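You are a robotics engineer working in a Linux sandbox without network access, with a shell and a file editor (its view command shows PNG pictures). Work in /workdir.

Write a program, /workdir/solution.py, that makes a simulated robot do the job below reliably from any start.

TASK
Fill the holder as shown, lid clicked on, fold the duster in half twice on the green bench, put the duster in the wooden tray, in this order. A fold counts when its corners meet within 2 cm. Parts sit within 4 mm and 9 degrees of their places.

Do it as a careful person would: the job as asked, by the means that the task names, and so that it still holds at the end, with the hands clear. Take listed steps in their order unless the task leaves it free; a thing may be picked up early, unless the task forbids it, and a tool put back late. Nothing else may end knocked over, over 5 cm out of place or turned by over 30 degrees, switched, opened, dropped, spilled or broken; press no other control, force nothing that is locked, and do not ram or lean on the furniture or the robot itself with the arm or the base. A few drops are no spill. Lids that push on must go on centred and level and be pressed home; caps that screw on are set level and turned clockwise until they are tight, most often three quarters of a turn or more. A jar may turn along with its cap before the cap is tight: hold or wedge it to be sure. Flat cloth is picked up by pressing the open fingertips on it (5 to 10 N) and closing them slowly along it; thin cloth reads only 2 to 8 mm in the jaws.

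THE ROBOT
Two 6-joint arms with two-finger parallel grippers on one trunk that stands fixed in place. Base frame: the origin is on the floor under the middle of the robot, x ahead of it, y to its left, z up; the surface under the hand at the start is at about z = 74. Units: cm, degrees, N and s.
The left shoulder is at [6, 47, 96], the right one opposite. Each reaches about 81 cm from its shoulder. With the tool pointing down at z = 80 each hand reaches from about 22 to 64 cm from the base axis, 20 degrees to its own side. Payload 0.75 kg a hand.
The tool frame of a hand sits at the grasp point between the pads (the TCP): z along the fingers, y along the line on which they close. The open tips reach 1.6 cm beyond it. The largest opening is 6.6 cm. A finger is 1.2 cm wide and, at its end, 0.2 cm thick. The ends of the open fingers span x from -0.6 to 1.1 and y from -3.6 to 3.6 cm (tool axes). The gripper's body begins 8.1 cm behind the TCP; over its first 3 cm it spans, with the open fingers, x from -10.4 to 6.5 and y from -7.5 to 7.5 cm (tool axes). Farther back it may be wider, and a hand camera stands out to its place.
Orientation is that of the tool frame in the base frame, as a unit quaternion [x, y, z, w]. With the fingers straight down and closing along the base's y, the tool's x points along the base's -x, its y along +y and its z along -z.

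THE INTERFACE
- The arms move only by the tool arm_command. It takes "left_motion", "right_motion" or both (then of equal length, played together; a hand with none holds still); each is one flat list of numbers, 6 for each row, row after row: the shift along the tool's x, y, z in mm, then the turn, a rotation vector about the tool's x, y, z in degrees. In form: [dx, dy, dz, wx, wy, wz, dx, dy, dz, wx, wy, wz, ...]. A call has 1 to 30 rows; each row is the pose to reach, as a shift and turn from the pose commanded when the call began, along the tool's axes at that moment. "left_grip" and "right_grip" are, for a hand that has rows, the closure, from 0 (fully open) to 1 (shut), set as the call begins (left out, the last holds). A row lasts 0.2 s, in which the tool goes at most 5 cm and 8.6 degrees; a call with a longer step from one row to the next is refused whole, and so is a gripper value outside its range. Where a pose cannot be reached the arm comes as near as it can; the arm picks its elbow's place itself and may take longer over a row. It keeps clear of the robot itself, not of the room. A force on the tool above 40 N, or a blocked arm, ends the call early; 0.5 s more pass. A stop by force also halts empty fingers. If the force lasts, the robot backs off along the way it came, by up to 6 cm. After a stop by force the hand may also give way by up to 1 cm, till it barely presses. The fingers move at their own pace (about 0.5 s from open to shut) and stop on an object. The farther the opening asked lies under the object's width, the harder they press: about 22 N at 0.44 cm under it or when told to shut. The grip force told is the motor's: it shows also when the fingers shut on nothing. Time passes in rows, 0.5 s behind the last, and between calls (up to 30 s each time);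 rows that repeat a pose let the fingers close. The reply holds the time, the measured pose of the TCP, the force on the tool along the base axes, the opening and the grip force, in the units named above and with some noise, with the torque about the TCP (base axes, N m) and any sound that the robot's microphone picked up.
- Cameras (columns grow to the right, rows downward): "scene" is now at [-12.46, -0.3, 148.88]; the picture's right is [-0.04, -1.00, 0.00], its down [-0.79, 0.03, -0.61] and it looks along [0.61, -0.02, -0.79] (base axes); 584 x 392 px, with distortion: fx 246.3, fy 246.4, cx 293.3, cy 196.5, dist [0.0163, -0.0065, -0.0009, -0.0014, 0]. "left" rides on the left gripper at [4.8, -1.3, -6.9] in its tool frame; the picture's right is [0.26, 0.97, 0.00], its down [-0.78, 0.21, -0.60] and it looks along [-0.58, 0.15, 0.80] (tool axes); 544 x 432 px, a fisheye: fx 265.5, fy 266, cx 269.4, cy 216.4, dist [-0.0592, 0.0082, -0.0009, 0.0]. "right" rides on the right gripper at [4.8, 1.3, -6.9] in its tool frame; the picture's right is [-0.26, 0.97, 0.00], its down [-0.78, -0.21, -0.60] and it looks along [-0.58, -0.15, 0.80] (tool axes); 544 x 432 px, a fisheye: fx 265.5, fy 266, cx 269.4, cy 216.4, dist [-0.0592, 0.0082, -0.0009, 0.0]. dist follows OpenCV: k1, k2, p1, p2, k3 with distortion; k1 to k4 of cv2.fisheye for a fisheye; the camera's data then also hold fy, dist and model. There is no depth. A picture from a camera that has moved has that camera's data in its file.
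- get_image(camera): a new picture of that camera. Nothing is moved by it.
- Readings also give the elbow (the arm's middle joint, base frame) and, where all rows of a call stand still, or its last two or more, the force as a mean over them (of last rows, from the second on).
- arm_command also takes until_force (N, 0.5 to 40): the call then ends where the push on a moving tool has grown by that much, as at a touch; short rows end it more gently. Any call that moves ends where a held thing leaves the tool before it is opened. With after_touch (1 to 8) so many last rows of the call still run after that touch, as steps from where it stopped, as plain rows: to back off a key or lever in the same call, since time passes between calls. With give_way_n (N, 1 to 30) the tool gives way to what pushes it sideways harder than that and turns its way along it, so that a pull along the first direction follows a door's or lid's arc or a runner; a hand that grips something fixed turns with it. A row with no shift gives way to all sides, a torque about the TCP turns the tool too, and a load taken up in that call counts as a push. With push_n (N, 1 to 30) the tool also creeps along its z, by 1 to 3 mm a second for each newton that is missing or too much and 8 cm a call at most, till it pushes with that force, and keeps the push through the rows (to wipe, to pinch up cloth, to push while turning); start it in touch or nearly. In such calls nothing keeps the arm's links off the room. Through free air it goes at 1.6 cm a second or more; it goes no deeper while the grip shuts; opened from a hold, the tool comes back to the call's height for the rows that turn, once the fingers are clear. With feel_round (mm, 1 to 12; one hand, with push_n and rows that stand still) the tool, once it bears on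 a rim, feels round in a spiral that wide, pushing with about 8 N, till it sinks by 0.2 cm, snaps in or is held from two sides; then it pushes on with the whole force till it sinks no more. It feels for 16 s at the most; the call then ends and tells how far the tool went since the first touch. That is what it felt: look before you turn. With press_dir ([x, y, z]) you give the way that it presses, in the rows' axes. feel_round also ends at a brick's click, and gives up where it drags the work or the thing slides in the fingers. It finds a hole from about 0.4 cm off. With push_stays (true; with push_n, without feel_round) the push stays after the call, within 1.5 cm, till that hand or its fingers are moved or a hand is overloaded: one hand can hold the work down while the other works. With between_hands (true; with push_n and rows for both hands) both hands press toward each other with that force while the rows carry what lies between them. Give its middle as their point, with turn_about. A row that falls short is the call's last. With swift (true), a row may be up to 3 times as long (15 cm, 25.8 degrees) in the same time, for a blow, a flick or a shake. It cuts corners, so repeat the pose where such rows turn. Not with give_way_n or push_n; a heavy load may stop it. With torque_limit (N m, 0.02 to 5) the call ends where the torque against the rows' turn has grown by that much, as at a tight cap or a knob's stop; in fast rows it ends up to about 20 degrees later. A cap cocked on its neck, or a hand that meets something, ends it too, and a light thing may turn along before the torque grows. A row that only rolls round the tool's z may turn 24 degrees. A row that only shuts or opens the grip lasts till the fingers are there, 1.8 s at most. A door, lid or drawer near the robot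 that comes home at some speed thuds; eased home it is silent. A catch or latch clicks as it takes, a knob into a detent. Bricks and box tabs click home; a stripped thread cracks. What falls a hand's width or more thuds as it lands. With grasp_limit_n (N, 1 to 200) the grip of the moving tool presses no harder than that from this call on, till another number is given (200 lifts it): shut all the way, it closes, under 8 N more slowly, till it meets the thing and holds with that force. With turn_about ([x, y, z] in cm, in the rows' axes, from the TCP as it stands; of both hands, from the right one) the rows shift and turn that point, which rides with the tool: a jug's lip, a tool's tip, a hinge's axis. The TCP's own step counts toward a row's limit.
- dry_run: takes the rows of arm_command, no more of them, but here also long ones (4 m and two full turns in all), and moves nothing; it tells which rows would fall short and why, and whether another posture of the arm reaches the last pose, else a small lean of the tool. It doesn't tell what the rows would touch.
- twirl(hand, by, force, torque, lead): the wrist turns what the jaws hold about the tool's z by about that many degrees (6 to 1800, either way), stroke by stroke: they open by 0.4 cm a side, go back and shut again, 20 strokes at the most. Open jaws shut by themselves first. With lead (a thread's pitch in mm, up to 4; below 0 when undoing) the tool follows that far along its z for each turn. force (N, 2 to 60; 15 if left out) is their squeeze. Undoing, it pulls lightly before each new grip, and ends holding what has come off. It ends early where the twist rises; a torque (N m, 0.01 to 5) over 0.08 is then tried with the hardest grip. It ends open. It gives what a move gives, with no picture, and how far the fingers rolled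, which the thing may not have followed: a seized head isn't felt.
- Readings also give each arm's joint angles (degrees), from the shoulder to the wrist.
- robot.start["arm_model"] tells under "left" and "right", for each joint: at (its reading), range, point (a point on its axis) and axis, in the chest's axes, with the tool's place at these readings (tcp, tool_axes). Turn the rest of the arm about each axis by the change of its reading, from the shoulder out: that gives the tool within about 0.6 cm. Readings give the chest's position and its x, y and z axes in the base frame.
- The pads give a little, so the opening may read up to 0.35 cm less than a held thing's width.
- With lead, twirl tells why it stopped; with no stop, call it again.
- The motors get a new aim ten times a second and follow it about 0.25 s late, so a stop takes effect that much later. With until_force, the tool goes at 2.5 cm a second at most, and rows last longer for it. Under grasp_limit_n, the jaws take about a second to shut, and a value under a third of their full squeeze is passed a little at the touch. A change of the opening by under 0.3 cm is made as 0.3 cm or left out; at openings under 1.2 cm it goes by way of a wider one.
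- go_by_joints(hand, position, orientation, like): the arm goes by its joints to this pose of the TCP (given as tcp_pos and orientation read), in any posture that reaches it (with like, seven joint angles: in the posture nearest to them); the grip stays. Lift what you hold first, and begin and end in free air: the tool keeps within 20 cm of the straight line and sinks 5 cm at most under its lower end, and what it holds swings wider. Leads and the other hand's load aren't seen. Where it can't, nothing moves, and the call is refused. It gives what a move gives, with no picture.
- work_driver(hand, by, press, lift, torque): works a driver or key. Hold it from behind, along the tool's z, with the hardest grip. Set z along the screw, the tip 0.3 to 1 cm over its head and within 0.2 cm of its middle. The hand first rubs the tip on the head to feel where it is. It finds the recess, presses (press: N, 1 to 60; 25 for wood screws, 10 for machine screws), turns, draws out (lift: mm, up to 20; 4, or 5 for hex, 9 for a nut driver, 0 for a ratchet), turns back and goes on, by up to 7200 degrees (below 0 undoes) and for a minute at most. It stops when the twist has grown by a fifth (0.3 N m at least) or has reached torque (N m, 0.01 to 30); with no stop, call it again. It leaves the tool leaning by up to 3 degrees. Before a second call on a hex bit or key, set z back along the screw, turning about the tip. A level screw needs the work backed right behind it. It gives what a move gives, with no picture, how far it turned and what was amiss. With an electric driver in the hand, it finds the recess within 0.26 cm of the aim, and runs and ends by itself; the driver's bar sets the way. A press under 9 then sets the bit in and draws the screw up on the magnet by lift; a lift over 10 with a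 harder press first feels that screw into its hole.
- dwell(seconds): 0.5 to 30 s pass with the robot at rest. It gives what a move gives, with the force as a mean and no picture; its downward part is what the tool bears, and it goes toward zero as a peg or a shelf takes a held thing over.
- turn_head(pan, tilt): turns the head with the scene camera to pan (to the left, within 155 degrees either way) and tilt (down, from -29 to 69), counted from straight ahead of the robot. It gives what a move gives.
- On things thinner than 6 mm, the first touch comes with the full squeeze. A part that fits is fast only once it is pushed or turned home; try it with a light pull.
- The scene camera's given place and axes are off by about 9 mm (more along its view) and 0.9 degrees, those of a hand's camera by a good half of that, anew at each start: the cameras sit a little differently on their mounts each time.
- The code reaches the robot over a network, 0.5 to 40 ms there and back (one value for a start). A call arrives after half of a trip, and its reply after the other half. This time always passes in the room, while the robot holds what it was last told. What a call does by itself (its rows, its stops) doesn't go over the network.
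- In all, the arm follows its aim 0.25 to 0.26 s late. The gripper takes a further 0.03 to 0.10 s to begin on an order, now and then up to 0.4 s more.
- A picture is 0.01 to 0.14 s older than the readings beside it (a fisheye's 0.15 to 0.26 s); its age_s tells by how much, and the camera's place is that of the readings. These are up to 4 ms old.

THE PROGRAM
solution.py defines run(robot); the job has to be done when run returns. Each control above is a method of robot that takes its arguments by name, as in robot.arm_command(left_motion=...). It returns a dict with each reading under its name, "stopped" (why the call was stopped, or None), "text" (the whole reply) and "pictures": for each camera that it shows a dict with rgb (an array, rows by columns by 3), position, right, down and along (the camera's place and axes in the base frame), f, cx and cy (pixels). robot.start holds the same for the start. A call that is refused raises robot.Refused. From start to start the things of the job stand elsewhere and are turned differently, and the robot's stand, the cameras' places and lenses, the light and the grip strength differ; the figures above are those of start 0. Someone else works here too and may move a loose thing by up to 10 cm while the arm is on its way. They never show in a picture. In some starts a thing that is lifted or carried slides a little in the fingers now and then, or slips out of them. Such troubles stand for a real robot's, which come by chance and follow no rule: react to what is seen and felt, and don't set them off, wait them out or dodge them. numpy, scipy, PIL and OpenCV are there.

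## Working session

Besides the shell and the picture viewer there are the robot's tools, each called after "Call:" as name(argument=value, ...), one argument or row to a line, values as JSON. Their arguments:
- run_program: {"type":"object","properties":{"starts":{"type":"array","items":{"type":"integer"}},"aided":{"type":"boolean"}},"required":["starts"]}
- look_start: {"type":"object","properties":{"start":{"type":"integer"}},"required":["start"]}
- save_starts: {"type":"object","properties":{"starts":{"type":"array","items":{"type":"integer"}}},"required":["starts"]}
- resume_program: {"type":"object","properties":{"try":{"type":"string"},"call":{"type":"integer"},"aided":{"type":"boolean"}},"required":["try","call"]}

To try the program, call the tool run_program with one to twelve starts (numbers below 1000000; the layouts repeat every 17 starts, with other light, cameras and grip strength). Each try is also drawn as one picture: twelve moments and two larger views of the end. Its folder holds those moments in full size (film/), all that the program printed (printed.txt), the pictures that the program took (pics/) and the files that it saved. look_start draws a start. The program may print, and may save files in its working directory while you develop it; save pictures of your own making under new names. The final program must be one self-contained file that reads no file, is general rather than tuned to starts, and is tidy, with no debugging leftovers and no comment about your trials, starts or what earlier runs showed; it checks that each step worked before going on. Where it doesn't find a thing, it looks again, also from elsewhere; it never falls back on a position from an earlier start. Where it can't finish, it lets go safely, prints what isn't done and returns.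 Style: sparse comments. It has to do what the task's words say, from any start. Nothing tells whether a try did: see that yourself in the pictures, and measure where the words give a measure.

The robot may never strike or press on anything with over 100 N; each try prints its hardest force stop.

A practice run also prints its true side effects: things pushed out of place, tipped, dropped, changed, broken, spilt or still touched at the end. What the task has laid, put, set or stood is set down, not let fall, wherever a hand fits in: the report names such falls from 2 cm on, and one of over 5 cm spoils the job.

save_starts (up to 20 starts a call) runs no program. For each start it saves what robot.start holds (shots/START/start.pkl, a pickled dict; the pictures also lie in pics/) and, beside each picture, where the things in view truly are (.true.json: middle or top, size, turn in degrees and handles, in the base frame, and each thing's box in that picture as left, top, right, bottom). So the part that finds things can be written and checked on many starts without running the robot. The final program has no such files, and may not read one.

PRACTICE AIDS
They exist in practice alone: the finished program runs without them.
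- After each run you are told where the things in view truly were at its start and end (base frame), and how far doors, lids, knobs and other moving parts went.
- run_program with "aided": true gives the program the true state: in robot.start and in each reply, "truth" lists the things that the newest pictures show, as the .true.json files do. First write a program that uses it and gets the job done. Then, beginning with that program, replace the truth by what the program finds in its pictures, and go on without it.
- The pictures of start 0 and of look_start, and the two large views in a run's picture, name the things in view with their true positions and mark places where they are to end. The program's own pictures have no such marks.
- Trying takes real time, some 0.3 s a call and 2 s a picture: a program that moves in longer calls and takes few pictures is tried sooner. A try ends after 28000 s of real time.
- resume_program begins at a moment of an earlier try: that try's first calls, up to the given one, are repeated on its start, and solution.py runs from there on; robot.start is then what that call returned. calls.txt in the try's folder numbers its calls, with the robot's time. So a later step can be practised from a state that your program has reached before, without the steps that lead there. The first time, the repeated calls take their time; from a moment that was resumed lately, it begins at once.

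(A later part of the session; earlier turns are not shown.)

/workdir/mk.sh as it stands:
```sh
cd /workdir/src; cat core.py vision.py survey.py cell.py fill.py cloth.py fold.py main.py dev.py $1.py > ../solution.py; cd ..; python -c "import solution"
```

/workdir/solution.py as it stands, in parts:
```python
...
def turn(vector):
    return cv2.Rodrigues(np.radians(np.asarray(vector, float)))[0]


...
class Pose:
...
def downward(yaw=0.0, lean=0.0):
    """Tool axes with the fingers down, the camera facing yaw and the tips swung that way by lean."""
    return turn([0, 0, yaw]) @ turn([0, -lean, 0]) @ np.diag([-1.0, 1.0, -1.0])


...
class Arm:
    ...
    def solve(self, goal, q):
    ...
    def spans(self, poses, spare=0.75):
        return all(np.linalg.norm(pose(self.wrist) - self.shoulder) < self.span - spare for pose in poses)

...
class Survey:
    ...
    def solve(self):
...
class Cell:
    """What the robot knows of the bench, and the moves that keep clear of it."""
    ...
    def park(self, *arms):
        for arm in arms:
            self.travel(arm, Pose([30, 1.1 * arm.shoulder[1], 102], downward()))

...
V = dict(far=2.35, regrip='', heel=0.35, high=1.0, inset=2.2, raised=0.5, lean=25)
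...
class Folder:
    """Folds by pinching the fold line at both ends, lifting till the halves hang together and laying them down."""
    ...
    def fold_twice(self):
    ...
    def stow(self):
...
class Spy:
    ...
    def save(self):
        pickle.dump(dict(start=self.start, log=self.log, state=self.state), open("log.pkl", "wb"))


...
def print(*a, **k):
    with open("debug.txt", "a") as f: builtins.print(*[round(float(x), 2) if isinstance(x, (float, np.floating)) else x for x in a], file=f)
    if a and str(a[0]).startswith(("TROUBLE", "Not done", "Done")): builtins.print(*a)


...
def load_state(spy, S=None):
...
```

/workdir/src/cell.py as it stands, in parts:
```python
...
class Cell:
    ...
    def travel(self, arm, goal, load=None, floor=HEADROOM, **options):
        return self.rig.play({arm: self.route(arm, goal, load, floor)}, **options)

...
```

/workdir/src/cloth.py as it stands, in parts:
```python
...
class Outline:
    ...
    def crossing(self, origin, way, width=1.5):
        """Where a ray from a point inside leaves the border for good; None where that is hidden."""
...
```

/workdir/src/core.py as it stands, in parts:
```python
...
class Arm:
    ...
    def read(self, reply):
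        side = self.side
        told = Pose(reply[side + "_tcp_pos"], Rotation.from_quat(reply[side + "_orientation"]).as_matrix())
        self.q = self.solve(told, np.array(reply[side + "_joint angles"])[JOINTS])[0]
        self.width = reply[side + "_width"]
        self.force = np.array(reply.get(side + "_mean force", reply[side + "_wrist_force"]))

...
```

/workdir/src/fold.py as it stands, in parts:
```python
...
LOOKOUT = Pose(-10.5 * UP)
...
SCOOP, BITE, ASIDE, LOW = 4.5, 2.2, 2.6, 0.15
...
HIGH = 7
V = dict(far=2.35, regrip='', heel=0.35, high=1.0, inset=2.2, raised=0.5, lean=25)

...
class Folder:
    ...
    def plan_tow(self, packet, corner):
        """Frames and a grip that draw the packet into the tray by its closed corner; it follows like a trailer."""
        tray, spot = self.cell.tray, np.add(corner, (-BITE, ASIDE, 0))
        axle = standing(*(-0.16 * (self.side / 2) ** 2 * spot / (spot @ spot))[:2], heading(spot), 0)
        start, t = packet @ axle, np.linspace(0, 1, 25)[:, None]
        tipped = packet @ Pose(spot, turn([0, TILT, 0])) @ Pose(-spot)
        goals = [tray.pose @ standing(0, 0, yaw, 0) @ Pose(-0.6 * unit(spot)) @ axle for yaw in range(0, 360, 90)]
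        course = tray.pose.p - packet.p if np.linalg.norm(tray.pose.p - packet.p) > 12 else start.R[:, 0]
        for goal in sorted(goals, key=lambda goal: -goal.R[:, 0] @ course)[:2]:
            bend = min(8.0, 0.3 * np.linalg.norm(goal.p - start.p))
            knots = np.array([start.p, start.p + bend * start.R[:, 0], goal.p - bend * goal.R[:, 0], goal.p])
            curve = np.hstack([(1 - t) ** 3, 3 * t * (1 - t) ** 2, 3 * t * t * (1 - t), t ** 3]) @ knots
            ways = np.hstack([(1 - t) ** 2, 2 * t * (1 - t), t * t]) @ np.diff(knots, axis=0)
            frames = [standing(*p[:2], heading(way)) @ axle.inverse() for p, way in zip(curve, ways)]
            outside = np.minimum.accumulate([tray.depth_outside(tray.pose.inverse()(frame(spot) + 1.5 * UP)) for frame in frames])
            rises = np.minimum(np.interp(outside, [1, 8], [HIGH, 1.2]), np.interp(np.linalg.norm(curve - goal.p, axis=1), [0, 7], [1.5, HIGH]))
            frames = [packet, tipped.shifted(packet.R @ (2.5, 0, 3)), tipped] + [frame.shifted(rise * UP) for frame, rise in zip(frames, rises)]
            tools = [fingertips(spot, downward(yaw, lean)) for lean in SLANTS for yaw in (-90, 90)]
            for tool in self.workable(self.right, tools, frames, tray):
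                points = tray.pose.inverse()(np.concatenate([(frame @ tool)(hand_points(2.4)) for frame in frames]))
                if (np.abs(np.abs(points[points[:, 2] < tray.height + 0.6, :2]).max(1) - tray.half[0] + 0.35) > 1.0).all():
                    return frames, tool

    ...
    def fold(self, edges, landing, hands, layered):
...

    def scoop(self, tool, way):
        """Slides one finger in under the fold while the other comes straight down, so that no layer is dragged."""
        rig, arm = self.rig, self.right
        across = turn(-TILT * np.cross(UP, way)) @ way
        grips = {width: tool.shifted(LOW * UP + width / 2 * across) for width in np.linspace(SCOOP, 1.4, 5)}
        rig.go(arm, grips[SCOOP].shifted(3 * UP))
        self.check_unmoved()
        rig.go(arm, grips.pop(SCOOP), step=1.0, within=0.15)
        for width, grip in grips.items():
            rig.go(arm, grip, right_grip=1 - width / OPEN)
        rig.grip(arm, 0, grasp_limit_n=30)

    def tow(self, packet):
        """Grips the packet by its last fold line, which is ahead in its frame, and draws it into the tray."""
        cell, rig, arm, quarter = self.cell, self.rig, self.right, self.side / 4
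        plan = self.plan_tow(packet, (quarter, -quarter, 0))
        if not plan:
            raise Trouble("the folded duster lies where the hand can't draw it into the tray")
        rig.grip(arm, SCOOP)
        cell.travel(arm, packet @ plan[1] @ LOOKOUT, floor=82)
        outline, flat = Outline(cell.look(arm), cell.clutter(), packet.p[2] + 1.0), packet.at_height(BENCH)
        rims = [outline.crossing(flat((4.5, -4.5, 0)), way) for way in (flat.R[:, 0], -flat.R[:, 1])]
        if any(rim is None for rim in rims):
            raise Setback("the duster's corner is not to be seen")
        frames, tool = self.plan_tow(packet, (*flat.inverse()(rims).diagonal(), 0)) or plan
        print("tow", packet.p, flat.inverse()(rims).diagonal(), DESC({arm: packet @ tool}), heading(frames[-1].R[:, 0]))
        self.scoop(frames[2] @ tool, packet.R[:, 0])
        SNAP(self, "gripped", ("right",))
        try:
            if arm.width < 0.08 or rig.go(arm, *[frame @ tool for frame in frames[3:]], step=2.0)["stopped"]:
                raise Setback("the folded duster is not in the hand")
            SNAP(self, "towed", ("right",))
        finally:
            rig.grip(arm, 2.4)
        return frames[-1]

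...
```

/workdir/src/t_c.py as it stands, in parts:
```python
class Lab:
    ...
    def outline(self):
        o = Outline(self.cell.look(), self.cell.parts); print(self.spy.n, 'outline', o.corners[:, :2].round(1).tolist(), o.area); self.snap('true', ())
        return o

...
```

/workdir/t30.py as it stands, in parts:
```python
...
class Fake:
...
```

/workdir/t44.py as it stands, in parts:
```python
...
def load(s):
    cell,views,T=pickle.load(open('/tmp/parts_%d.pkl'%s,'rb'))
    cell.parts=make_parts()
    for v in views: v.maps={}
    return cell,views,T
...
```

View /workdir/pics/a.png

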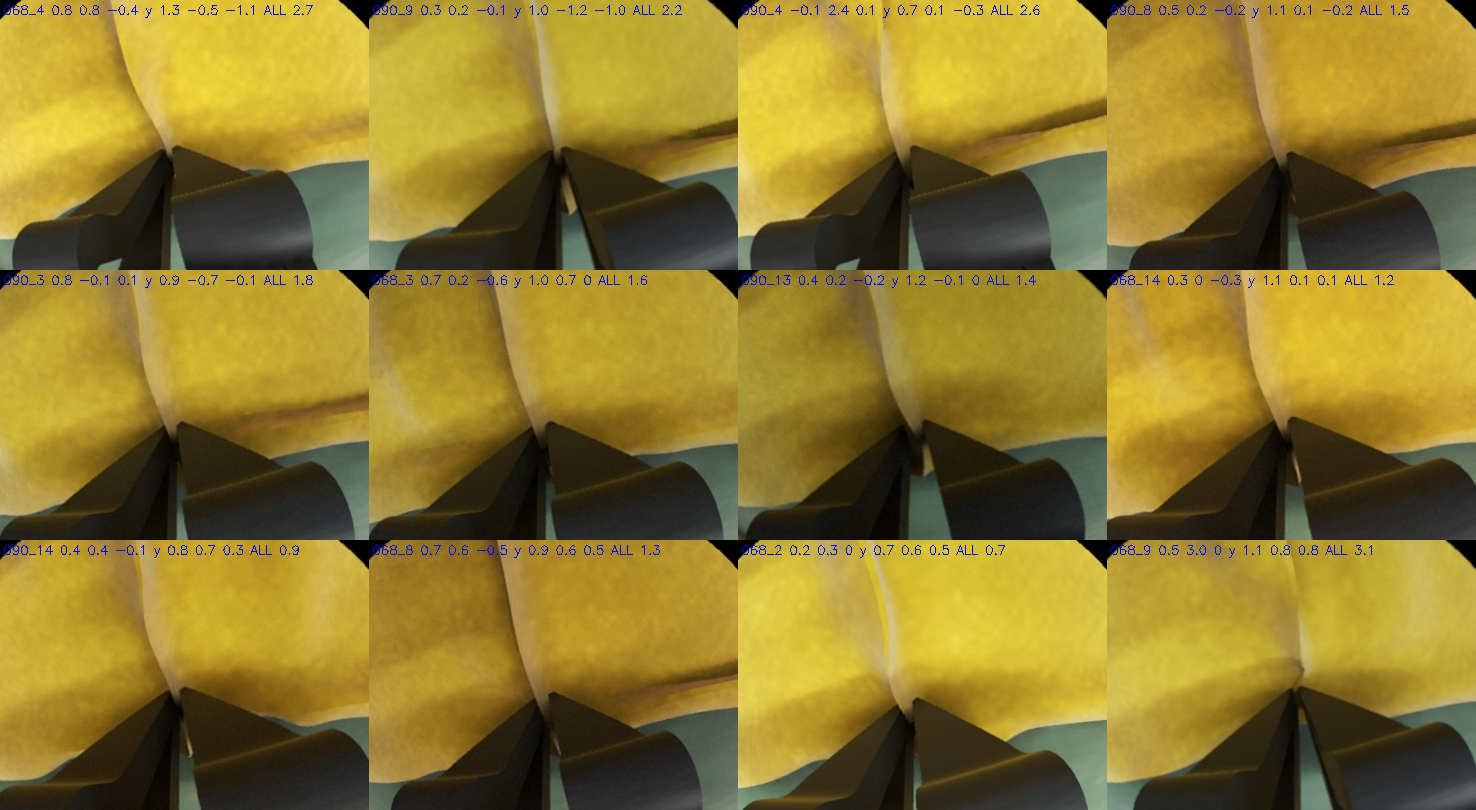

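```bash
cd /workdir; cat > src/t_fast.py <<'EOF'


def run(robot):
    import glob
    spy = Spy(robot); t0 = time.time()
    try:
        key = lambda s: np.r_[s["left_tcp_pos"], s["right_tcp_pos"], s["pictures"]["scene"]["position"], s["pictures"]["scene"]["f"]]
        all = {int(f.split('/')[-1][:-4]): pickle.load(open(f, "rb")) for f in glob.glob("/workdir/cal/*.pkl")}
        n = min(all, key=lambda n: np.abs(key(all[n]["start"]) - key(robot.start)).sum())
        S = all[n]; S["bodies"][3:] = [None] * 6
        cell = load_state(spy, S)
        for arm in cell.rig.arms: arm.lag = np.zeros(6)
        for starts, v in VARIANTS:
            if n in starts: V.update(v); print("V", v)
        cell.park(*cell.rig.arms)
        f = Folder(cell)
        f.fold_twice()
        if V.get('stow', 1): f.stow()
    except Trouble as e:
        print("TROUBLE", e)
    finally:
        print('time', time.time() - t0)
        spy.save()
EOF
cat > mf.sh <<'EOF'
cd /workdir; (cat src/t_fast.py; echo "VARIANTS = $1") > src/t_.py; sh mk.sh t_
EOF
cat > t54.py <<'EOF'
import pickle, numpy as np, solution
from solution import *
from builtins import print
from t30 import Fake
S = pickle.load(open('cal/3.pkl', 'rb')); c = Cell(Fake(S['start'])); R = c.rig.right; R.offsets = S['arms'][1][0]
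print(R.limits, R.offsets)
for z in (86, 84, 82, 80, 77):
    for lean in (-6, -18):
        p = Pose([44, -12, z], turn([0, 28 * min(1, (88 - z) / 8), 0]) @ downward(-90, lean))
        q, ok = R.solve(p, np.array([30, 40, 60, 0, 80, 0.]))
        print(z, lean, q - R.offsets, ok, R.spans([p], 0))
EOF
sh mk.sh t_fold; python t54.py
```

```text
[[-175.  175.]
 [-104.   70.]
 [   2.  178.]
 [-175.  175.]
 [-105.  126.]
 [-175.  175.]] [-0.34  0.1  -0.08  1.02 -1.08  1.57]
86 -6 [ 39.47  39.45  69.23   8.5   74.2  124.98] True True
86 -18 [ 35.88  35.08  78.96  20.11  63.49 115.76] True True
84 -6 [ 37.87  45.3   63.24  12.53  80.3  123.22] True True
84 -18 [ 34.4   40.67  73.72  23.45  69.62 115.03] True True
82 -6 [ 36.43  51.85  56.09  16.19  86.99 122.27] True True
82 -18 [ 33.07  46.76  67.7   26.41  76.04 115.04] True True
80 -6 [ 35.13  59.42  47.11  19.69  94.51 122.27] True True
80 -18 [ 31.88  53.46  60.64  29.17  82.82 115.79] True True
77 -6 [ 35.13  62.39  47.13  19.65  91.71 121.22] True True
77 -18 [ 31.88  56.66  60.46  29.42  80.2  114.24] True True
```

```bash
cd /workdir; cat > t54.py <<'EOF'
import pickle, numpy as np
L = pickle.load(open('runs/090_start3/log.pkl', 'rb'))['log']
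for n in range(101, 111):
    name, kw, r = L[n]
    if 'right_tcp_pos' in r: print(n + 1, name, r['right_tcp_pos'], r['right_joint angles'], r['right_orientation'])
EOF
python t54.py; grep -n "tow \[" runs/090_start3/debug.txt
```

```text
103 dwell [29.58, -51.65, 101.56] [-11.1, -21.2, 0.0, 120.0, -0.1, 82.1, -13.3] [-0.019, 1.0, 0.001, -0.008]
104 arm_command [29.59, -51.61, 101.57] [-11.1, -21.2, 0.0, 120.0, 0.0, 82.1, -13.3] [-0.019, 1.0, 0.002, -0.007]
105 arm_command [42.66, -13.88, 85.51] [39.4, 31.8, 0.0, 83.9, 7.6, 60.3, -58.8] [0.733, -0.676, -0.053, -0.044]
107 arm_command [42.84, -21.07, 87.55] [31.9, 23.2, 0.0, 94.3, 8.5, 59.6, -66.6] [0.732, -0.678, -0.055, -0.044]
108 arm_command [42.84, -21.07, 87.55] [31.9, 23.2, 0.0, 94.4, 8.5, 59.6, -66.6] [0.732, -0.678, -0.055, -0.044]
109 arm_command [29.44, -51.6, 102.1] [-10.9, -21.8, 0.0, 119.5, -0.3, 83.0, -12.7] [-0.017, 1.0, -0.001, -0.005]
110 turn_head [29.44, -51.6, 102.09] [-10.9, -21.8, 0.0, 119.5, -0.3, 83.0, -12.7] [-0.017, 1.0, -0.001, -0.006]
28:tow [36.5  -5.81 74.  ] [ 7.42 -7.52] [(-88, -6)] 14.79
32:tow [36.75 -5.81 74.  ] [ 7.1  -7.55] [(-88, -6)] 14.79
```

```bash
cd /workdir; python - <<'EOF'
s = open('src/fold.py').read()
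s = s.replace('''        self.scoop(frames[2] @ tool''', '''        cell.travel(arm, packet @ tool @ LOOKOUT, floor=82)
        self.scoop(frames[2] @ tool''')
s = s.replace("np.add(corner, (-BITE, ASIDE, 0))", "np.add(corner, (-V['bite'], V['aside'], 0))")
s = s.replace("lean=25)", "lean=25, bite=2.2, aside=2.6)")
s = s.replace('''        rims = [outline.crossing(flat((4.5, -4.5, 0)), way) for way in (flat.R[:, 0], -flat.R[:, 1])]''', '''        rims = [outline.crossing(flat((4.5, max(V['aside'] - quarter, -4.5), 0)), way) for way in (flat.R[:, 0], -flat.R[:, 1])]''')
s = s.replace("    def scoop(self", "    def scoop(self")
open('src/fold.py', 'w').write(s)
EOF
sh mf.sh "[((4,8,9,13,14,44), dict(far=0.9, aside=8.3)), ((38,42,7,41,47,34), dict(far=0.9, regrip='L', aside=8.3))]"
```

```text
(no output)
```

Call:
run_program(
  starts=[4,8,9,13,14,44,38,42,7,41,47,34],
  aided=true,
)

```text
start 4: the program ran to its end; ended at 190 s after 90 calls; force stops 0; side effects: none; picture: runs/092_start4/film.png
truly, at the start (base frame, cm): polish tin middle [45.1, 20.2, 76.1], turned 174.0 degrees; lemon oil bottle middle [28.2, 36.7, 78.7], turned 114.0 degrees; round wax brush middle [55.0, 48.4, 79.6], turned 48.0 degrees; pale filler stick middle [42.3, 38.7, 77.1], turned -110.0 degrees; dark filler stick middle [47.3, 27.7, 77.1], turned 65.0 degrees; red lid middle [36.2, 23.6, 74.6], turned 104.0 degrees; duster middle [43.7, -6.0, 74.0], its own corners [[26.7, 12.4, 74.1], [25.7, -22.0, 74.1], [59.9, -23.5, 74.1], [60.7, 10.7, 74.1]], 100% lying open; green bench top [65.0, -3.0, 74.0], turned -90.0 degrees; wooden tray top [55.1, -39.1, 74.5], turned -94.0 degrees
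truly, at the end (base frame, cm): polish tin middle [45.1, 20.2, 76.1], turned 174.0 degrees; lemon oil bottle middle [28.2, 36.7, 78.7], turned 114.0 degrees; round wax brush middle [55.0, 48.4, 79.6], turned 48.0 degrees; pale filler stick middle [42.3, 38.7, 77.1], turned -110.0 degrees; dark filler stick middle [47.3, 27.7, 77.1], turned 65.0 degrees; red lid middle [36.2, 23.6, 74.6], turned 104.0 degrees; duster middle [55.9, -37.5, 75.1], its own corners [[62.8, -29.7, 74.6], [64.9, -32.4, 74.7], [65.3, -30.5, 74.6], [64.7, -30.3, 74.6]], 26% lying open; green bench top [65.0, -3.0, 74.0], turned -90.0 degrees; wooden tray top [55.1, -39.1, 74.5], turned -94.0 degrees; wooden tray middle [55.1, -39.1, 75.5], turned -94.0 degrees

start 8: the program ran to its end; ended at 190 s after 92 calls; force stops 0; side effects: none; picture: runs/092_start8/film.png
truly, at the start (base frame, cm): polish tin middle [40.7, 20.7, 76.1], turned -104.0 degrees; lemon oil bottle middle [41.3, 39.5, 78.7], turned -97.0 degrees; round wax brush middle [49.6, 29.5, 79.6], turned 103.0 degrees; pale filler stick middle [37.8, 32.3, 77.1], turned 117.0 degrees; dark filler stick middle [56.9, 46.0, 77.1], turned -82.0 degrees; red lid middle [29.5, 40.2, 74.6], turned 76.0 degrees; duster middle [47.6, -4.9, 74.0], its own corners [[30.5, 13.4, 74.1], [29.7, -20.9, 74.1], [63.8, -22.4, 74.1], [64.6, 11.8, 74.1]], 100% lying open; green bench top [65.0, -3.0, 74.0], turned -90.0 degrees; wooden tray top [55.9, -43.3, 74.5], turned -63.0 degrees
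truly, at the end (base frame, cm): polish tin middle [40.7, 20.7, 76.1], turned -104.0 degrees; lemon oil bottle middle [41.3, 39.5, 78.7], turned -97.0 degrees; round wax brush middle [49.6, 29.5, 79.6], turned 103.0 degrees; pale filler stick middle [37.8, 32.3, 77.1], turned 117.0 degrees; dark filler stick middle [56.9, 46.0, 77.1], turned -82.0 degrees; red lid middle [29.5, 40.2, 74.6], turned 76.0 degrees; duster middle [54.7, -42.0, 74.8], its own corners [[58.6, -31.3, 74.6], [57.6, -30.9, 74.9], [57.5, -31.0, 74.7], [57.6, -31.0, 74.6]], 27% lying open; green bench top [65.0, -3.0, 74.0], turned -90.0 degrees; wooden tray top [55.9, -43.3, 74.5], turned -63.0 degrees; wooden tray middle [55.9, -43.3, 75.5], turned -63.0 degrees

start 9: the program ran to its end; ended at 181 s after 92 calls; force stops 0; side effects: none; picture: runs/092_start9/film.png
truly, at the start (base frame, cm): polish tin middle [40.1, 29.4, 76.1], turned 36.0 degrees; lemon oil bottle middle [41.5, 17.8, 78.7], turned 180.0 degrees; round wax brush middle [41.0, 39.8, 79.6], turned -85.0 degrees; pale filler stick middle [32.5, 30.5, 77.1], turned -55.0 degrees; dark filler stick middle [47.7, 43.1, 77.1], turned 42.0 degrees; red lid middle [41.7, 47.8, 74.6], turned 80.0 degrees; duster middle [44.3, -3.4, 74.0], its own corners [[25.5, 13.2, 74.1], [28.0, -21.1, 74.1], [62.2, -19.3, 74.1], [59.7, 15.0, 74.1]], 100% lying open; green bench top [65.0, -3.0, 74.0], turned -90.0 degrees; wooden tray top [55.9, -44.2, 74.5], turned -75.0 degrees
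truly, at the end (base frame, cm): polish tin middle [40.1, 29.4, 76.1], turned 36.0 degrees; lemon oil bottle middle [41.5, 17.8, 78.7], turned 180.0 degrees; round wax brush middle [41.0, 39.8, 79.6], turned -85.0 degrees; pale filler stick middle [32.5, 30.5, 77.1], turned -55.0 degrees; dark filler stick middle [47.7, 43.1, 77.1], turned 42.0 degrees; red lid middle [41.7, 47.8, 74.6], turned 80.0 degrees; duster middle [55.5, -42.0, 75.0], its own corners [[61.3, -32.4, 74.6], [63.6, -33.7, 74.6], [62.1, -31.7, 74.6], [59.6, -32.5, 74.7]], 28% lying open; green bench top [65.0, -3.0, 74.0], turned -90.0 degrees; wooden tray top [55.9, -44.2, 74.5], turned -75.0 degrees; wooden tray middle [55.9, -44.2, 75.5], turned -75.0 degrees

start 13: the program ran to its end; ended at 188 s after 92 calls; force stops 0; side effects: none; picture: runs/092_start13/film.png
truly, at the start (base frame, cm): polish tin middle [45.0, 33.1, 76.1], turned -153.0 degrees; lemon oil bottle middle [44.9, 61.3, 78.7], turned 135.0 degrees; round wax brush middle [48.6, 40.9, 79.6], turned -35.0 degrees; pale filler stick middle [49.1, 54.9, 77.1], turned -142.0 degrees; dark filler stick middle [36.3, 27.8, 77.1], turned -67.0 degrees; red lid middle [33.7, 49.2, 74.6], turned 39.0 degrees; duster middle [43.5, 4.9, 74.0], its own corners [[26.9, 23.7, 74.1], [25.1, -10.6, 74.1], [59.2, -13.1, 74.1], [61.0, 21.2, 74.1]], 100% lying open; green bench top [65.0, 7.0, 74.0], turned -90.0 degrees; wooden tray top [48.6, -33.5, 74.5], turned -78.0 degrees; wooden tray middle [48.6, -33.5, 75.5], turned -78.0 degrees
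truly, at the end (base frame, cm): polish tin middle [45.0, 33.1, 76.1], turned -153.0 degrees; lemon oil bottle middle [44.9, 61.3, 78.7], turned 135.0 degrees; round wax brush middle [48.6, 40.9, 79.6], turned -35.0 degrees; pale filler stick middle [49.1, 54.9, 77.1], turned -142.0 degrees; dark filler stick middle [36.3, 27.8, 77.1], turned -67.0 degrees; red lid middle [33.7, 49.2, 74.6], turned 39.0 degrees; duster middle [49.1, -31.5, 75.0], its own corners [[56.2, -22.6, 74.6], [55.9, -22.7, 74.9], [56.2, -22.4, 74.8], [55.3, -22.6, 74.7]], 25% lying open; green bench top [65.0, 7.0, 74.0], turned -90.0 degrees; wooden tray top [48.6, -33.5, 74.5], turned -78.0 degrees; wooden tray middle [48.6, -33.5, 75.5], turned -78.0 degrees

start 14: the program ran to its end; ended at 198 s after 93 calls; force stops 0; side effects: none; picture: runs/092_start14/film.png
truly, at the start (base frame, cm): polish tin middle [42.9, 17.9, 76.1], turned -173.0 degrees; lemon oil bottle middle [39.8, 43.7, 78.7], turned 147.0 degrees; round wax brush middle [44.9, 34.7, 79.6], turned -68.0 degrees; pale filler stick middle [45.1, 24.0, 77.1], turned -115.0 degrees; dark filler stick middle [28.2, 32.2, 77.1], turned -125.0 degrees; red lid middle [37.4, 34.0, 74.6], turned -174.0 degrees; duster middle [47.0, -3.1, 74.0], its own corners [[29.7, 14.9, 74.1], [29.4, -19.5, 74.1], [63.5, -20.3, 74.1], [63.8, 14.0, 74.1]], 100% lying open; green bench top [65.0, -3.0, 74.0], turned -90.0 degrees; wooden tray top [44.2, -36.3, 74.5], turned -78.0 degrees
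truly, at the end (base frame, cm): polish tin middle [42.9, 17.9, 76.1], turned -173.0 degrees; lemon oil bottle middle [39.8, 43.7, 78.7], turned 147.0 degrees; round wax brush middle [44.9, 34.7, 79.6], turned -68.0 degrees; pale filler stick middle [45.1, 24.0, 77.1], turned -115.0 degrees; dark filler stick middle [28.2, 32.2, 77.1], turned -125.0 degrees; red lid middle [37.4, 34.0, 74.6], turned -174.0 degrees; duster middle [43.6, -34.6, 75.1], its own corners [[50.1, -25.4, 74.6], [49.8, -25.4, 74.8], [50.3, -25.2, 74.7], [49.6, -25.3, 74.6]], 25% lying open; green bench top [65.0, -3.0, 74.0], turned -90.0 degrees; wooden tray top [44.2, -36.3, 74.5], turned -78.0 degrees; wooden tray middle [44.2, -36.3, 75.5], turned -78.0 degrees

start 44: the program ran to its end; ended at 174 s after 83 calls; force stops 0; side effects: none; picture: runs/092_start44/film.png
truly, at the start (base frame, cm): polish tin middle [39.9, 10.6, 76.1], turned 103.0 degrees; lemon oil bottle middle [42.5, 20.4, 78.7], turned 161.0 degrees; round wax brush middle [31.6, 20.5, 79.6], turned 103.0 degrees; pale filler stick middle [33.5, 12.0, 77.1], turned -106.0 degrees; dark filler stick middle [31.2, 25.6, 77.1], turned -178.0 degrees; red lid middle [32.7, 31.7, 74.6], turned -170.0 degrees; duster middle [47.2, -11.3, 74.0], its own corners [[31.1, 7.9, 74.1], [28.5, -26.4, 74.1], [62.5, -29.6, 74.1], [65.1, 4.6, 74.1]], 100% lying open; green bench top [65.0, -13.0, 74.0], turned -90.0 degrees; wooden tray top [47.5, -51.8, 74.5], turned -89.0 degrees; wooden tray middle [47.5, -51.8, 75.5], turned -89.0 degrees
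truly, at the end (base frame, cm): polish tin middle [38.7, 11.0, 76.1], turned 96.0 degrees; lemon oil bottle middle [42.5, 20.4, 78.7], turned 161.0 degrees; round wax brush middle [31.6, 20.5, 79.6], turned 103.0 degrees; pale filler stick middle [33.5, 12.0, 77.1], turned -106.0 degrees; dark filler stick middle [31.2, 25.6, 77.1], turned -178.0 degrees; red lid middle [32.7, 31.7, 74.6], turned -170.0 degrees; duster middle [37.3, -8.0, 74.6], its own corners [[29.5, -1.9, 74.1], [29.4, 1.6, 74.2], [28.3, 1.6, 74.1], [29.8, -3.0, 74.1]], 30% lying open; green bench top [65.0, -13.0, 74.0], turned -90.0 degrees; wooden tray top [47.5, -51.8, 74.5], turned -89.0 degrees; wooden tray middle [47.5, -51.8, 75.5], turned -89.0 degrees
TROUBLE the duster does not lie inside the tray

start 38: the program ran to its end; ended at 195 s after 98 calls; force stops 0; side effects: none; picture: runs/092_start38/film.png
truly, at the start (base frame, cm): polish tin middle [45.1, 20.2, 76.1], turned 174.0 degrees; lemon oil bottle middle [28.3, 36.7, 78.7], turned 114.0 degrees; round wax brush middle [55.0, 48.4, 79.6], turned 48.0 degrees; pale filler stick middle [42.3, 38.7, 77.1], turned -110.0 degrees; dark filler stick middle [47.3, 27.7, 77.1], turned 65.0 degrees; red lid middle [36.2, 23.6, 74.6], turned 104.0 degrees; duster middle [43.7, -6.0, 74.0], its own corners [[26.7, 12.4, 74.1], [25.7, -22.0, 74.1], [59.9, -23.6, 74.1], [60.7, 10.7, 74.1]], 100% lying open; green bench top [65.0, -3.0, 74.0], turned -90.0 degrees; wooden tray top [55.1, -39.1, 74.5], turned -94.0 degrees
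truly, at the end (base frame, cm): polish tin middle [45.1, 20.2, 76.1], turned 174.0 degrees; lemon oil bottle middle [28.3, 36.7, 78.7], turned 114.0 degrees; round wax brush middle [55.0, 48.4, 79.6], turned 48.0 degrees; pale filler stick middle [42.3, 38.7, 77.1], turned -110.0 degrees; dark filler stick middle [47.3, 27.7, 77.1], turned 65.0 degrees; red lid middle [36.2, 23.6, 74.6], turned 104.0 degrees; duster middle [56.9, -37.1, 75.5], its own corners [[66.5, -30.9, 74.6], [65.5, -30.7, 74.8], [64.8, -30.3, 74.7], [64.2, -30.1, 74.6]], 24% lying open; green bench top [65.0, -3.0, 74.0], turned -90.0 degrees; wooden tray top [55.1, -39.1, 74.5], turned -94.0 degrees; wooden tray middle [55.1, -39.1, 75.5], turned -94.0 degrees

start 42: the program ran to its end; ended at 188 s after 97 calls; force stops 0; side effects: none; picture: runs/092_start42/film.png
truly, at the start (base frame, cm): polish tin middle [40.7, 20.7, 76.1], turned -104.0 degrees; lemon oil bottle middle [41.3, 39.5, 78.7], turned -97.0 degrees; round wax brush middle [49.6, 29.5, 79.6], turned 103.0 degrees; pale filler stick middle [37.8, 32.3, 77.1], turned 117.0 degrees; dark filler stick middle [56.9, 46.0, 77.1], turned -82.0 degrees; red lid middle [29.5, 40.2, 74.6], turned 76.0 degrees; duster middle [47.6, -4.9, 74.0], its own corners [[30.5, 13.4, 74.1], [29.7, -20.9, 74.1], [63.8, -22.4, 74.1], [64.6, 11.9, 74.1]], 100% lying open; green bench top [65.0, -3.0, 74.0], turned -90.0 degrees; wooden tray top [55.9, -43.3, 74.5], turned -63.0 degrees
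truly, at the end (base frame, cm): polish tin middle [40.7, 20.7, 76.1], turned -104.0 degrees; lemon oil bottle middle [41.3, 39.5, 78.7], turned -97.0 degrees; round wax brush middle [49.6, 29.5, 79.6], turned 103.0 degrees; pale filler stick middle [37.8, 32.3, 77.1], turned 117.0 degrees; dark filler stick middle [56.9, 46.0, 77.1], turned -82.0 degrees; red lid middle [29.5, 40.2, 74.6], turned 76.0 degrees; duster middle [53.7, -43.6, 75.0], its own corners [[54.1, -32.1, 74.6], [54.9, -31.8, 74.6], [53.3, -32.8, 74.8], [53.1, -32.9, 74.7]], 26% lying open; green bench top [65.0, -3.0, 74.0], turned -90.0 degrees; wooden tray top [55.9, -43.3, 74.5], turned -63.0 degrees; wooden tray middle [55.9, -43.3, 75.5], turned -63.0 degrees

start 7: the program ran to its end; ended at 200 s after 95 calls; force stops 0; side effects: none; picture: runs/092_start7/film.png
truly, at the start (base frame, cm): polish tin middle [41.7, 12.3, 76.1], turned 31.0 degrees; lemon oil bottle middle [36.5, 31.3, 78.7], turned -80.0 degrees; round wax brush middle [49.4, 38.6, 79.6], turned 31.0 degrees; pale filler stick middle [48.8, 17.7, 77.1], turned -63.0 degrees; dark filler stick middle [40.7, 42.2, 77.1], turned 78.0 degrees; red lid middle [29.4, 21.4, 74.6], turned -35.0 degrees; duster middle [45.6, -12.7, 74.0], its own corners [[30.1, 7.0, 74.1], [26.4, -27.2, 74.1], [60.3, -31.5, 74.1], [64.0, 2.6, 74.1]], 100% lying open; green bench top [65.0, -13.0, 74.0], turned -90.0 degrees; wooden tray top [41.0, -50.3, 74.5], turned -83.0 degrees; leaflet middle [76.7, 17.8, 87.3], turned -96.0 degrees
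truly, at the end (base frame, cm): polish tin middle [41.7, 12.3, 76.1], turned 31.0 degrees; lemon oil bottle middle [36.5, 31.3, 78.7], turned -80.0 degrees; round wax brush middle [49.4, 38.6, 79.6], turned 31.0 degrees; pale filler stick middle [48.8, 17.7, 77.1], turned -63.0 degrees; dark filler stick middle [40.7, 42.2, 77.1], turned 78.0 degrees; red lid middle [29.4, 21.4, 74.6], turned -35.0 degrees; duster middle [40.2, -49.0, 75.0], its own corners [[45.2, -40.2, 74.6], [48.3, -41.8, 74.7], [48.5, -39.5, 74.6], [45.4, -39.6, 74.7]], 27% lying open; green bench top [65.0, -13.0, 74.0], turned -90.0 degrees; wooden tray top [41.0, -50.3, 74.5], turned -83.0 degrees; wooden tray middle [41.0, -50.3, 75.5], turned -83.0 degrees

start 41: the program ran to its end; ended at 269 s after 137 calls; force stops 0; side effects: none; picture: runs/092_start41/film.png
truly, at the start (base frame, cm): polish tin middle [41.7, 12.3, 76.1], turned 31.0 degrees; lemon oil bottle middle [36.5, 31.3, 78.7], turned -80.0 degrees; round wax brush middle [49.4, 38.6, 79.6], turned 31.0 degrees; pale filler stick middle [48.8, 17.7, 77.1], turned -63.0 degrees; dark filler stick middle [40.7, 42.2, 77.1], turned 78.0 degrees; red lid middle [29.4, 21.4, 74.6], turned -35.0 degrees; duster middle [45.6, -12.7, 74.0], its own corners [[30.1, 7.0, 74.1], [26.4, -27.2, 74.1], [60.3, -31.5, 74.1], [64.0, 2.6, 74.1]], 100% lying open; green bench top [65.0, -13.0, 74.0], turned -90.0 degrees; wooden tray top [41.0, -50.3, 74.5], turned -83.0 degrees
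truly, at the end (base frame, cm): polish tin middle [41.7, 12.3, 76.1], turned 31.0 degrees; lemon oil bottle middle [36.5, 31.3, 78.7], turned -80.0 degrees; round wax brush middle [49.4, 38.6, 79.6], turned 31.0 degrees; pale filler stick middle [48.8, 17.7, 77.1], turned -63.0 degrees; dark filler stick middle [40.7, 42.2, 77.1], turned 78.0 degrees; red lid middle [29.4, 21.4, 74.6], turned -35.0 degrees; duster middle [39.7, -48.3, 74.8], its own corners [[47.3, -38.9, 74.6], [45.5, -38.7, 74.9], [45.7, -38.9, 74.7], [46.1, -39.2, 74.7]], 26% lying open; green bench top [65.0, -13.0, 74.0], turned -90.0 degrees; wooden tray top [41.0, -50.3, 74.5], turned -83.0 degrees; wooden tray middle [41.0, -50.3, 75.5], turned -83.0 degrees

start 47: the program ran to its end; ended at 180 s after 93 calls; force stops 0; side effects: none; picture: runs/092_start47/film.png
truly, at the start (base frame, cm): polish tin middle [45.0, 33.1, 76.1], turned -153.0 degrees; lemon oil bottle middle [44.9, 61.2, 78.7], turned 135.0 degrees; round wax brush middle [48.6, 40.9, 79.6], turned -35.0 degrees; pale filler stick middle [49.1, 54.9, 77.1], turned -142.0 degrees; dark filler stick middle [36.3, 27.8, 77.1], turned -67.0 degrees; red lid middle [33.7, 49.2, 74.6], turned 39.0 degrees; duster middle [43.5, 4.9, 74.0], its own corners [[26.9, 23.7, 74.1], [25.1, -10.6, 74.1], [59.2, -13.1, 74.1], [61.0, 21.2, 74.1]], 100% lying open; green bench top [65.0, 7.0, 74.0], turned -90.0 degrees; wooden tray top [48.5, -33.5, 74.5], turned -78.0 degrees; wooden tray middle [48.5, -33.5, 75.5], turned -78.0 degrees
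truly, at the end (base frame, cm): polish tin middle [45.0, 33.1, 76.1], turned -153.0 degrees; lemon oil bottle middle [44.9, 61.2, 78.7], turned 135.0 degrees; round wax brush middle [48.6, 40.9, 79.6], turned -35.0 degrees; pale filler stick middle [49.1, 54.9, 77.1], turned -142.0 degrees; dark filler stick middle [36.3, 27.8, 77.1], turned -67.0 degrees; red lid middle [33.7, 49.2, 74.6], turned 39.0 degrees; duster middle [48.0, -30.9, 75.2], its own corners [[53.2, -21.8, 74.6], [56.4, -24.5, 74.7], [54.9, -20.7, 74.8], [54.3, -21.4, 74.7]], 27% lying open; green bench top [65.0, 7.0, 74.0], turned -90.0 degrees; wooden tray top [48.5, -33.5, 74.5], turned -78.0 degrees; wooden tray middle [48.5, -33.5, 75.5], turned -78.0 degrees

start 34: the program ran to its end; ended at 254 s after 125 calls; force stops 0; side effects: none; picture: runs/092_start34/film.png
truly, at the start (base frame, cm): polish tin middle [42.6, 28.0, 76.1], turned -127.0 degrees; lemon oil bottle middle [49.0, 45.1, 78.7], turned 162.0 degrees; round wax brush middle [49.6, 22.2, 79.6], turned -173.0 degrees; pale filler stick middle [43.6, 42.2, 77.1], turned 76.0 degrees; dark filler stick middle [29.1, 27.3, 77.1], turned -91.0 degrees; red lid middle [39.0, 18.1, 74.6], turned 103.0 degrees; duster middle [49.1, -3.8, 74.0], its own corners [[31.6, 14.1, 74.1], [31.5, -20.2, 74.1], [65.7, -21.0, 74.1], [65.8, 13.4, 74.1]], 100% lying open; green bench top [65.0, -3.0, 74.0], turned -90.0 degrees; wooden tray top [45.5, -36.4, 74.5], turned -105.0 degrees; leaflet middle [80.7, 25.6, 87.3], turned -107.0 degrees
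truly, at the end (base frame, cm): polish tin middle [42.6, 28.0, 76.1], turned -127.0 degrees; lemon oil bottle middle [49.0, 45.1, 78.7], turned 162.0 degrees; round wax brush middle [49.6, 22.2, 79.6], turned -173.0 degrees; pale filler stick middle [43.6, 42.2, 77.1], turned 76.0 degrees; dark filler stick middle [29.1, 27.3, 77.1], turned -91.0 degrees; red lid middle [39.0, 18.1, 74.6], turned 103.0 degrees; duster middle [47.7, -35.2, 75.3], its own corners [[58.7, -32.2, 74.6], [57.4, -30.6, 74.9], [57.5, -30.3, 74.7], [58.1, -30.8, 74.6]], 26% lying open; green bench top [65.0, -3.0, 74.0], turned -90.0 degrees; wooden tray top [45.5, -36.4, 74.5], turned -105.0 degrees; wooden tray middle [45.5, -36.4, 75.5], turned -105.0 degrees
TROUBLE the folded duster lies where the hand can't draw it into the tray
```

```bash
cd /workdir; cat > lb.sh <<'EOF'
for d in /workdir/runs/$1_*; do echo "== ${d##*_start} $(grep '^V' $d/debug.txt | tr -d "'{} " | cut -c2-) $(grep '^tow' $d/debug.txt | sed 's/.*\[(/(/' | tr '\n' ' ')"; grep -E "TROUBLE|SETBACK|ALL|^inside [0-9]\.|^inside 1[0-9]|#" $d/debug.txt | grep -vE "${X:-hanging}" | sed 's/ c3 [^xc]*x/ x/; s/ area.*ext [0-9.]* [0-9.]*//; s/ w [0-9.]* / w /; s/^[0-9]* //' | cut -c1-${W:-110} | awk '{ if ($1=="outline" && o++) {print "end", $NF} else print }' | tr '\n' '|'; echo; done
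EOF
sh lb.sh 092
```

```text
== 13 far:0.9,aside:8.3 (87, 18)] -78.83 
outline x 0.2 0 -0.1 y 1.1 1.7 1.9 ALL 1.9|gripped x 0.3 0 -0.1 y 1.1 1.6 1.8 ALL 1.8 w 0.59|towed x 0.1 0.2 -0.1 y 0.9 0.6 0.9 ALL 0.9|end 0.9|inside 10.3 [1.64 1.35] -7.86|
== 14 far:0.9,aside:8.3 (92, 18)] -78.96 
outline x 0.2 -0.3 -0.2 y 0.4 0.9 1.4 ALL 1.4|gripped x 0.1 0 -0.1 y 0.5 0.8 1.4 ALL 1.4 w 0.4|towed x 0.2 0.1 0 y 0.5 0.2 0.7 ALL 0.7|end 0.7|inside 10.25 [0.32 1.5 ] -4.15|
== 34 far:0.9,regrip:L,aside:8.3 (95, 25)] -104.75 
 SETBACK the right hand can't reach [44.8 -0.4 75.7]|  #48 {'left hand out of reach, approached as far as the arm can': 'row 4 (row 4: the arm would meet the other|outline x 1.4 -0.2 -0.3 y -3.1 0 -0.3 ALL 3.5|gripped x 1.6 -0.1 -0.3 y -3.0 -0.1 -0.4 ALL 3.4 w 0.56|towed x 1.1 0.1 -0.2 y 1.1 -0.7 -0.8 ALL 2.3|end 2.2|inside 12.41 [2.31 1.93] -15.56|TROUBLE the folded duster lies where the hand can't draw it into the tray|
== 38 far:0.9,regrip:L,aside:8.3 (92, 18)] -93.98 
outline x 0.5 0.5 -0.2 y 1.9 2.1 0.9 ALL 2.2|gripped x 0.4 0.3 -0.2 y 2.2 2.0 0.9 ALL 2.2 w 0.37|towed x 0.5 0.5 0.1 y 2.4 1.5 0.6 ALL 2.4|end 2.4|inside 11.08 [2.99 2.01] -12.72|
== 4 far:0.9,aside:8.3 (91, 25)] -94.08 
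outline x -0.8 0.8 -0.3 y -2.5 2.1 2.4 ALL 4.9|gripped x -0.6 1.4 -0.2 y -2.6 2.3 2.2 ALL 5.3 w 0.73|towed x -0.4 2.3 0.2 y -2.0 0.5 0.6 ALL 3.6|end 3.4|inside 10.29 [1.5  1.67] -9.06|
== 41 far:0.9,regrip:L,aside:8.3 (92, 10)] -84.17 
  #53 'stopped in row 4 (left hand): the held thing left the tool | SETBACK the duster is not in both hands|  #64 {'left hand out of reach, approached as far as the arm can': 'row 3 (row 3: the arm would meet the other|outline x -0.1 -0.9 -1.0 y 1.0 -0.8 -0.3 ALL 2.0|gripped x -0.3 -0.9 -1.0 y 1.1 -0.8 -0.3 ALL 2.0 w 0.38|towed x -0.1 -0.7 -0.4 y 1.2 -0.6 -0.3 ALL 1.9|end 1.8|inside 9.93 [-0.28  1.02] 3.56|
== 42 far:0.9,regrip:L,aside:8.3 (87, 25)] -62.39 
outline x 0.3 0.7 -0.2 y 1.4 2.1 0.5 ALL 2.2|gripped x 0.2 0.8 -0.2 y 1.4 1.9 0.5 ALL 2.1 w 0.32|towed x 0.1 0.5 0.1 y 1.1 1.9 0.1 ALL 2.0|end 2.1|inside 10.13 [-0.8   0.05] 12.13|
== 44 far:0.9,aside:8.3 
outline x -0.3 -0.4 -1.5 y 1.1 4.6 4.6 ALL 4.8| SETBACK the duster's corner is not to be seen|end 4.8| SETBACK the duster's corner is not to be seen|end 4.8|TROUBLE the duster does not lie inside the tray|
== 47 far:0.9,regrip:L,aside:8.3 (83, 18)] -78.67 
outline x 0.1 3.1 -0.5 y -2.3 1.6 0.8 ALL 4.9|gripped x 0.2 3.1 -0.5 y -2.3 1.7 0.7 ALL 4.9 w 0.18|towed x 0.2 3.4 -0.6 y -1.1 1.7 0.7 ALL 4.2|end 4.2|inside 10.38 [0.98 1.94] -8.49|
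== 7 far:0.9,regrip:L,aside:8.3 (86, 10)] -84.16 
outline x 0.6 0.7 0.1 y -0.2 2.8 4.0 ALL 4.2|gripped x 0.6 1.2 0.3 y -0.3 2.7 3.8 ALL 4.1 w 0.53|towed x 0.6 2.6 0.3 y -0.3 2.6 3.1 ALL 3.7|end 3.6|inside 9.79 [0.76 1.41] -1.41|
== 8 far:0.9,aside:8.3 (93, 32)] -62.36 
outline x 0.4 -0.1 -0.3 y -0.9 0.6 0.4 ALL 1.6|gripped x 0.4 0 -0.1 y -0.9 0.4 0.3 ALL 1.4 w 0.4|towed x 0.7 -0.3 0 y 0.6 -0.1 -0.1 ALL 1.2|end 1.1|inside 8.88 [-0.16  0.42] 1.32|
== 9 far:0.9,aside:8.3 (88, 25)] -75.1 
outline x 0.1 2.4 -0.2 y 1.4 3.9 2.7 ALL 4.6|gripped x 0.1 2.3 -0.2 y 1.5 3.9 2.7 ALL 4.5 w 0.18|towed x 0.3 2.0 -0.2 y 1.6 3.7 2.6 ALL 4.2|end 4.2|inside 9.57 [0.57 1.  ] -1.91|
```

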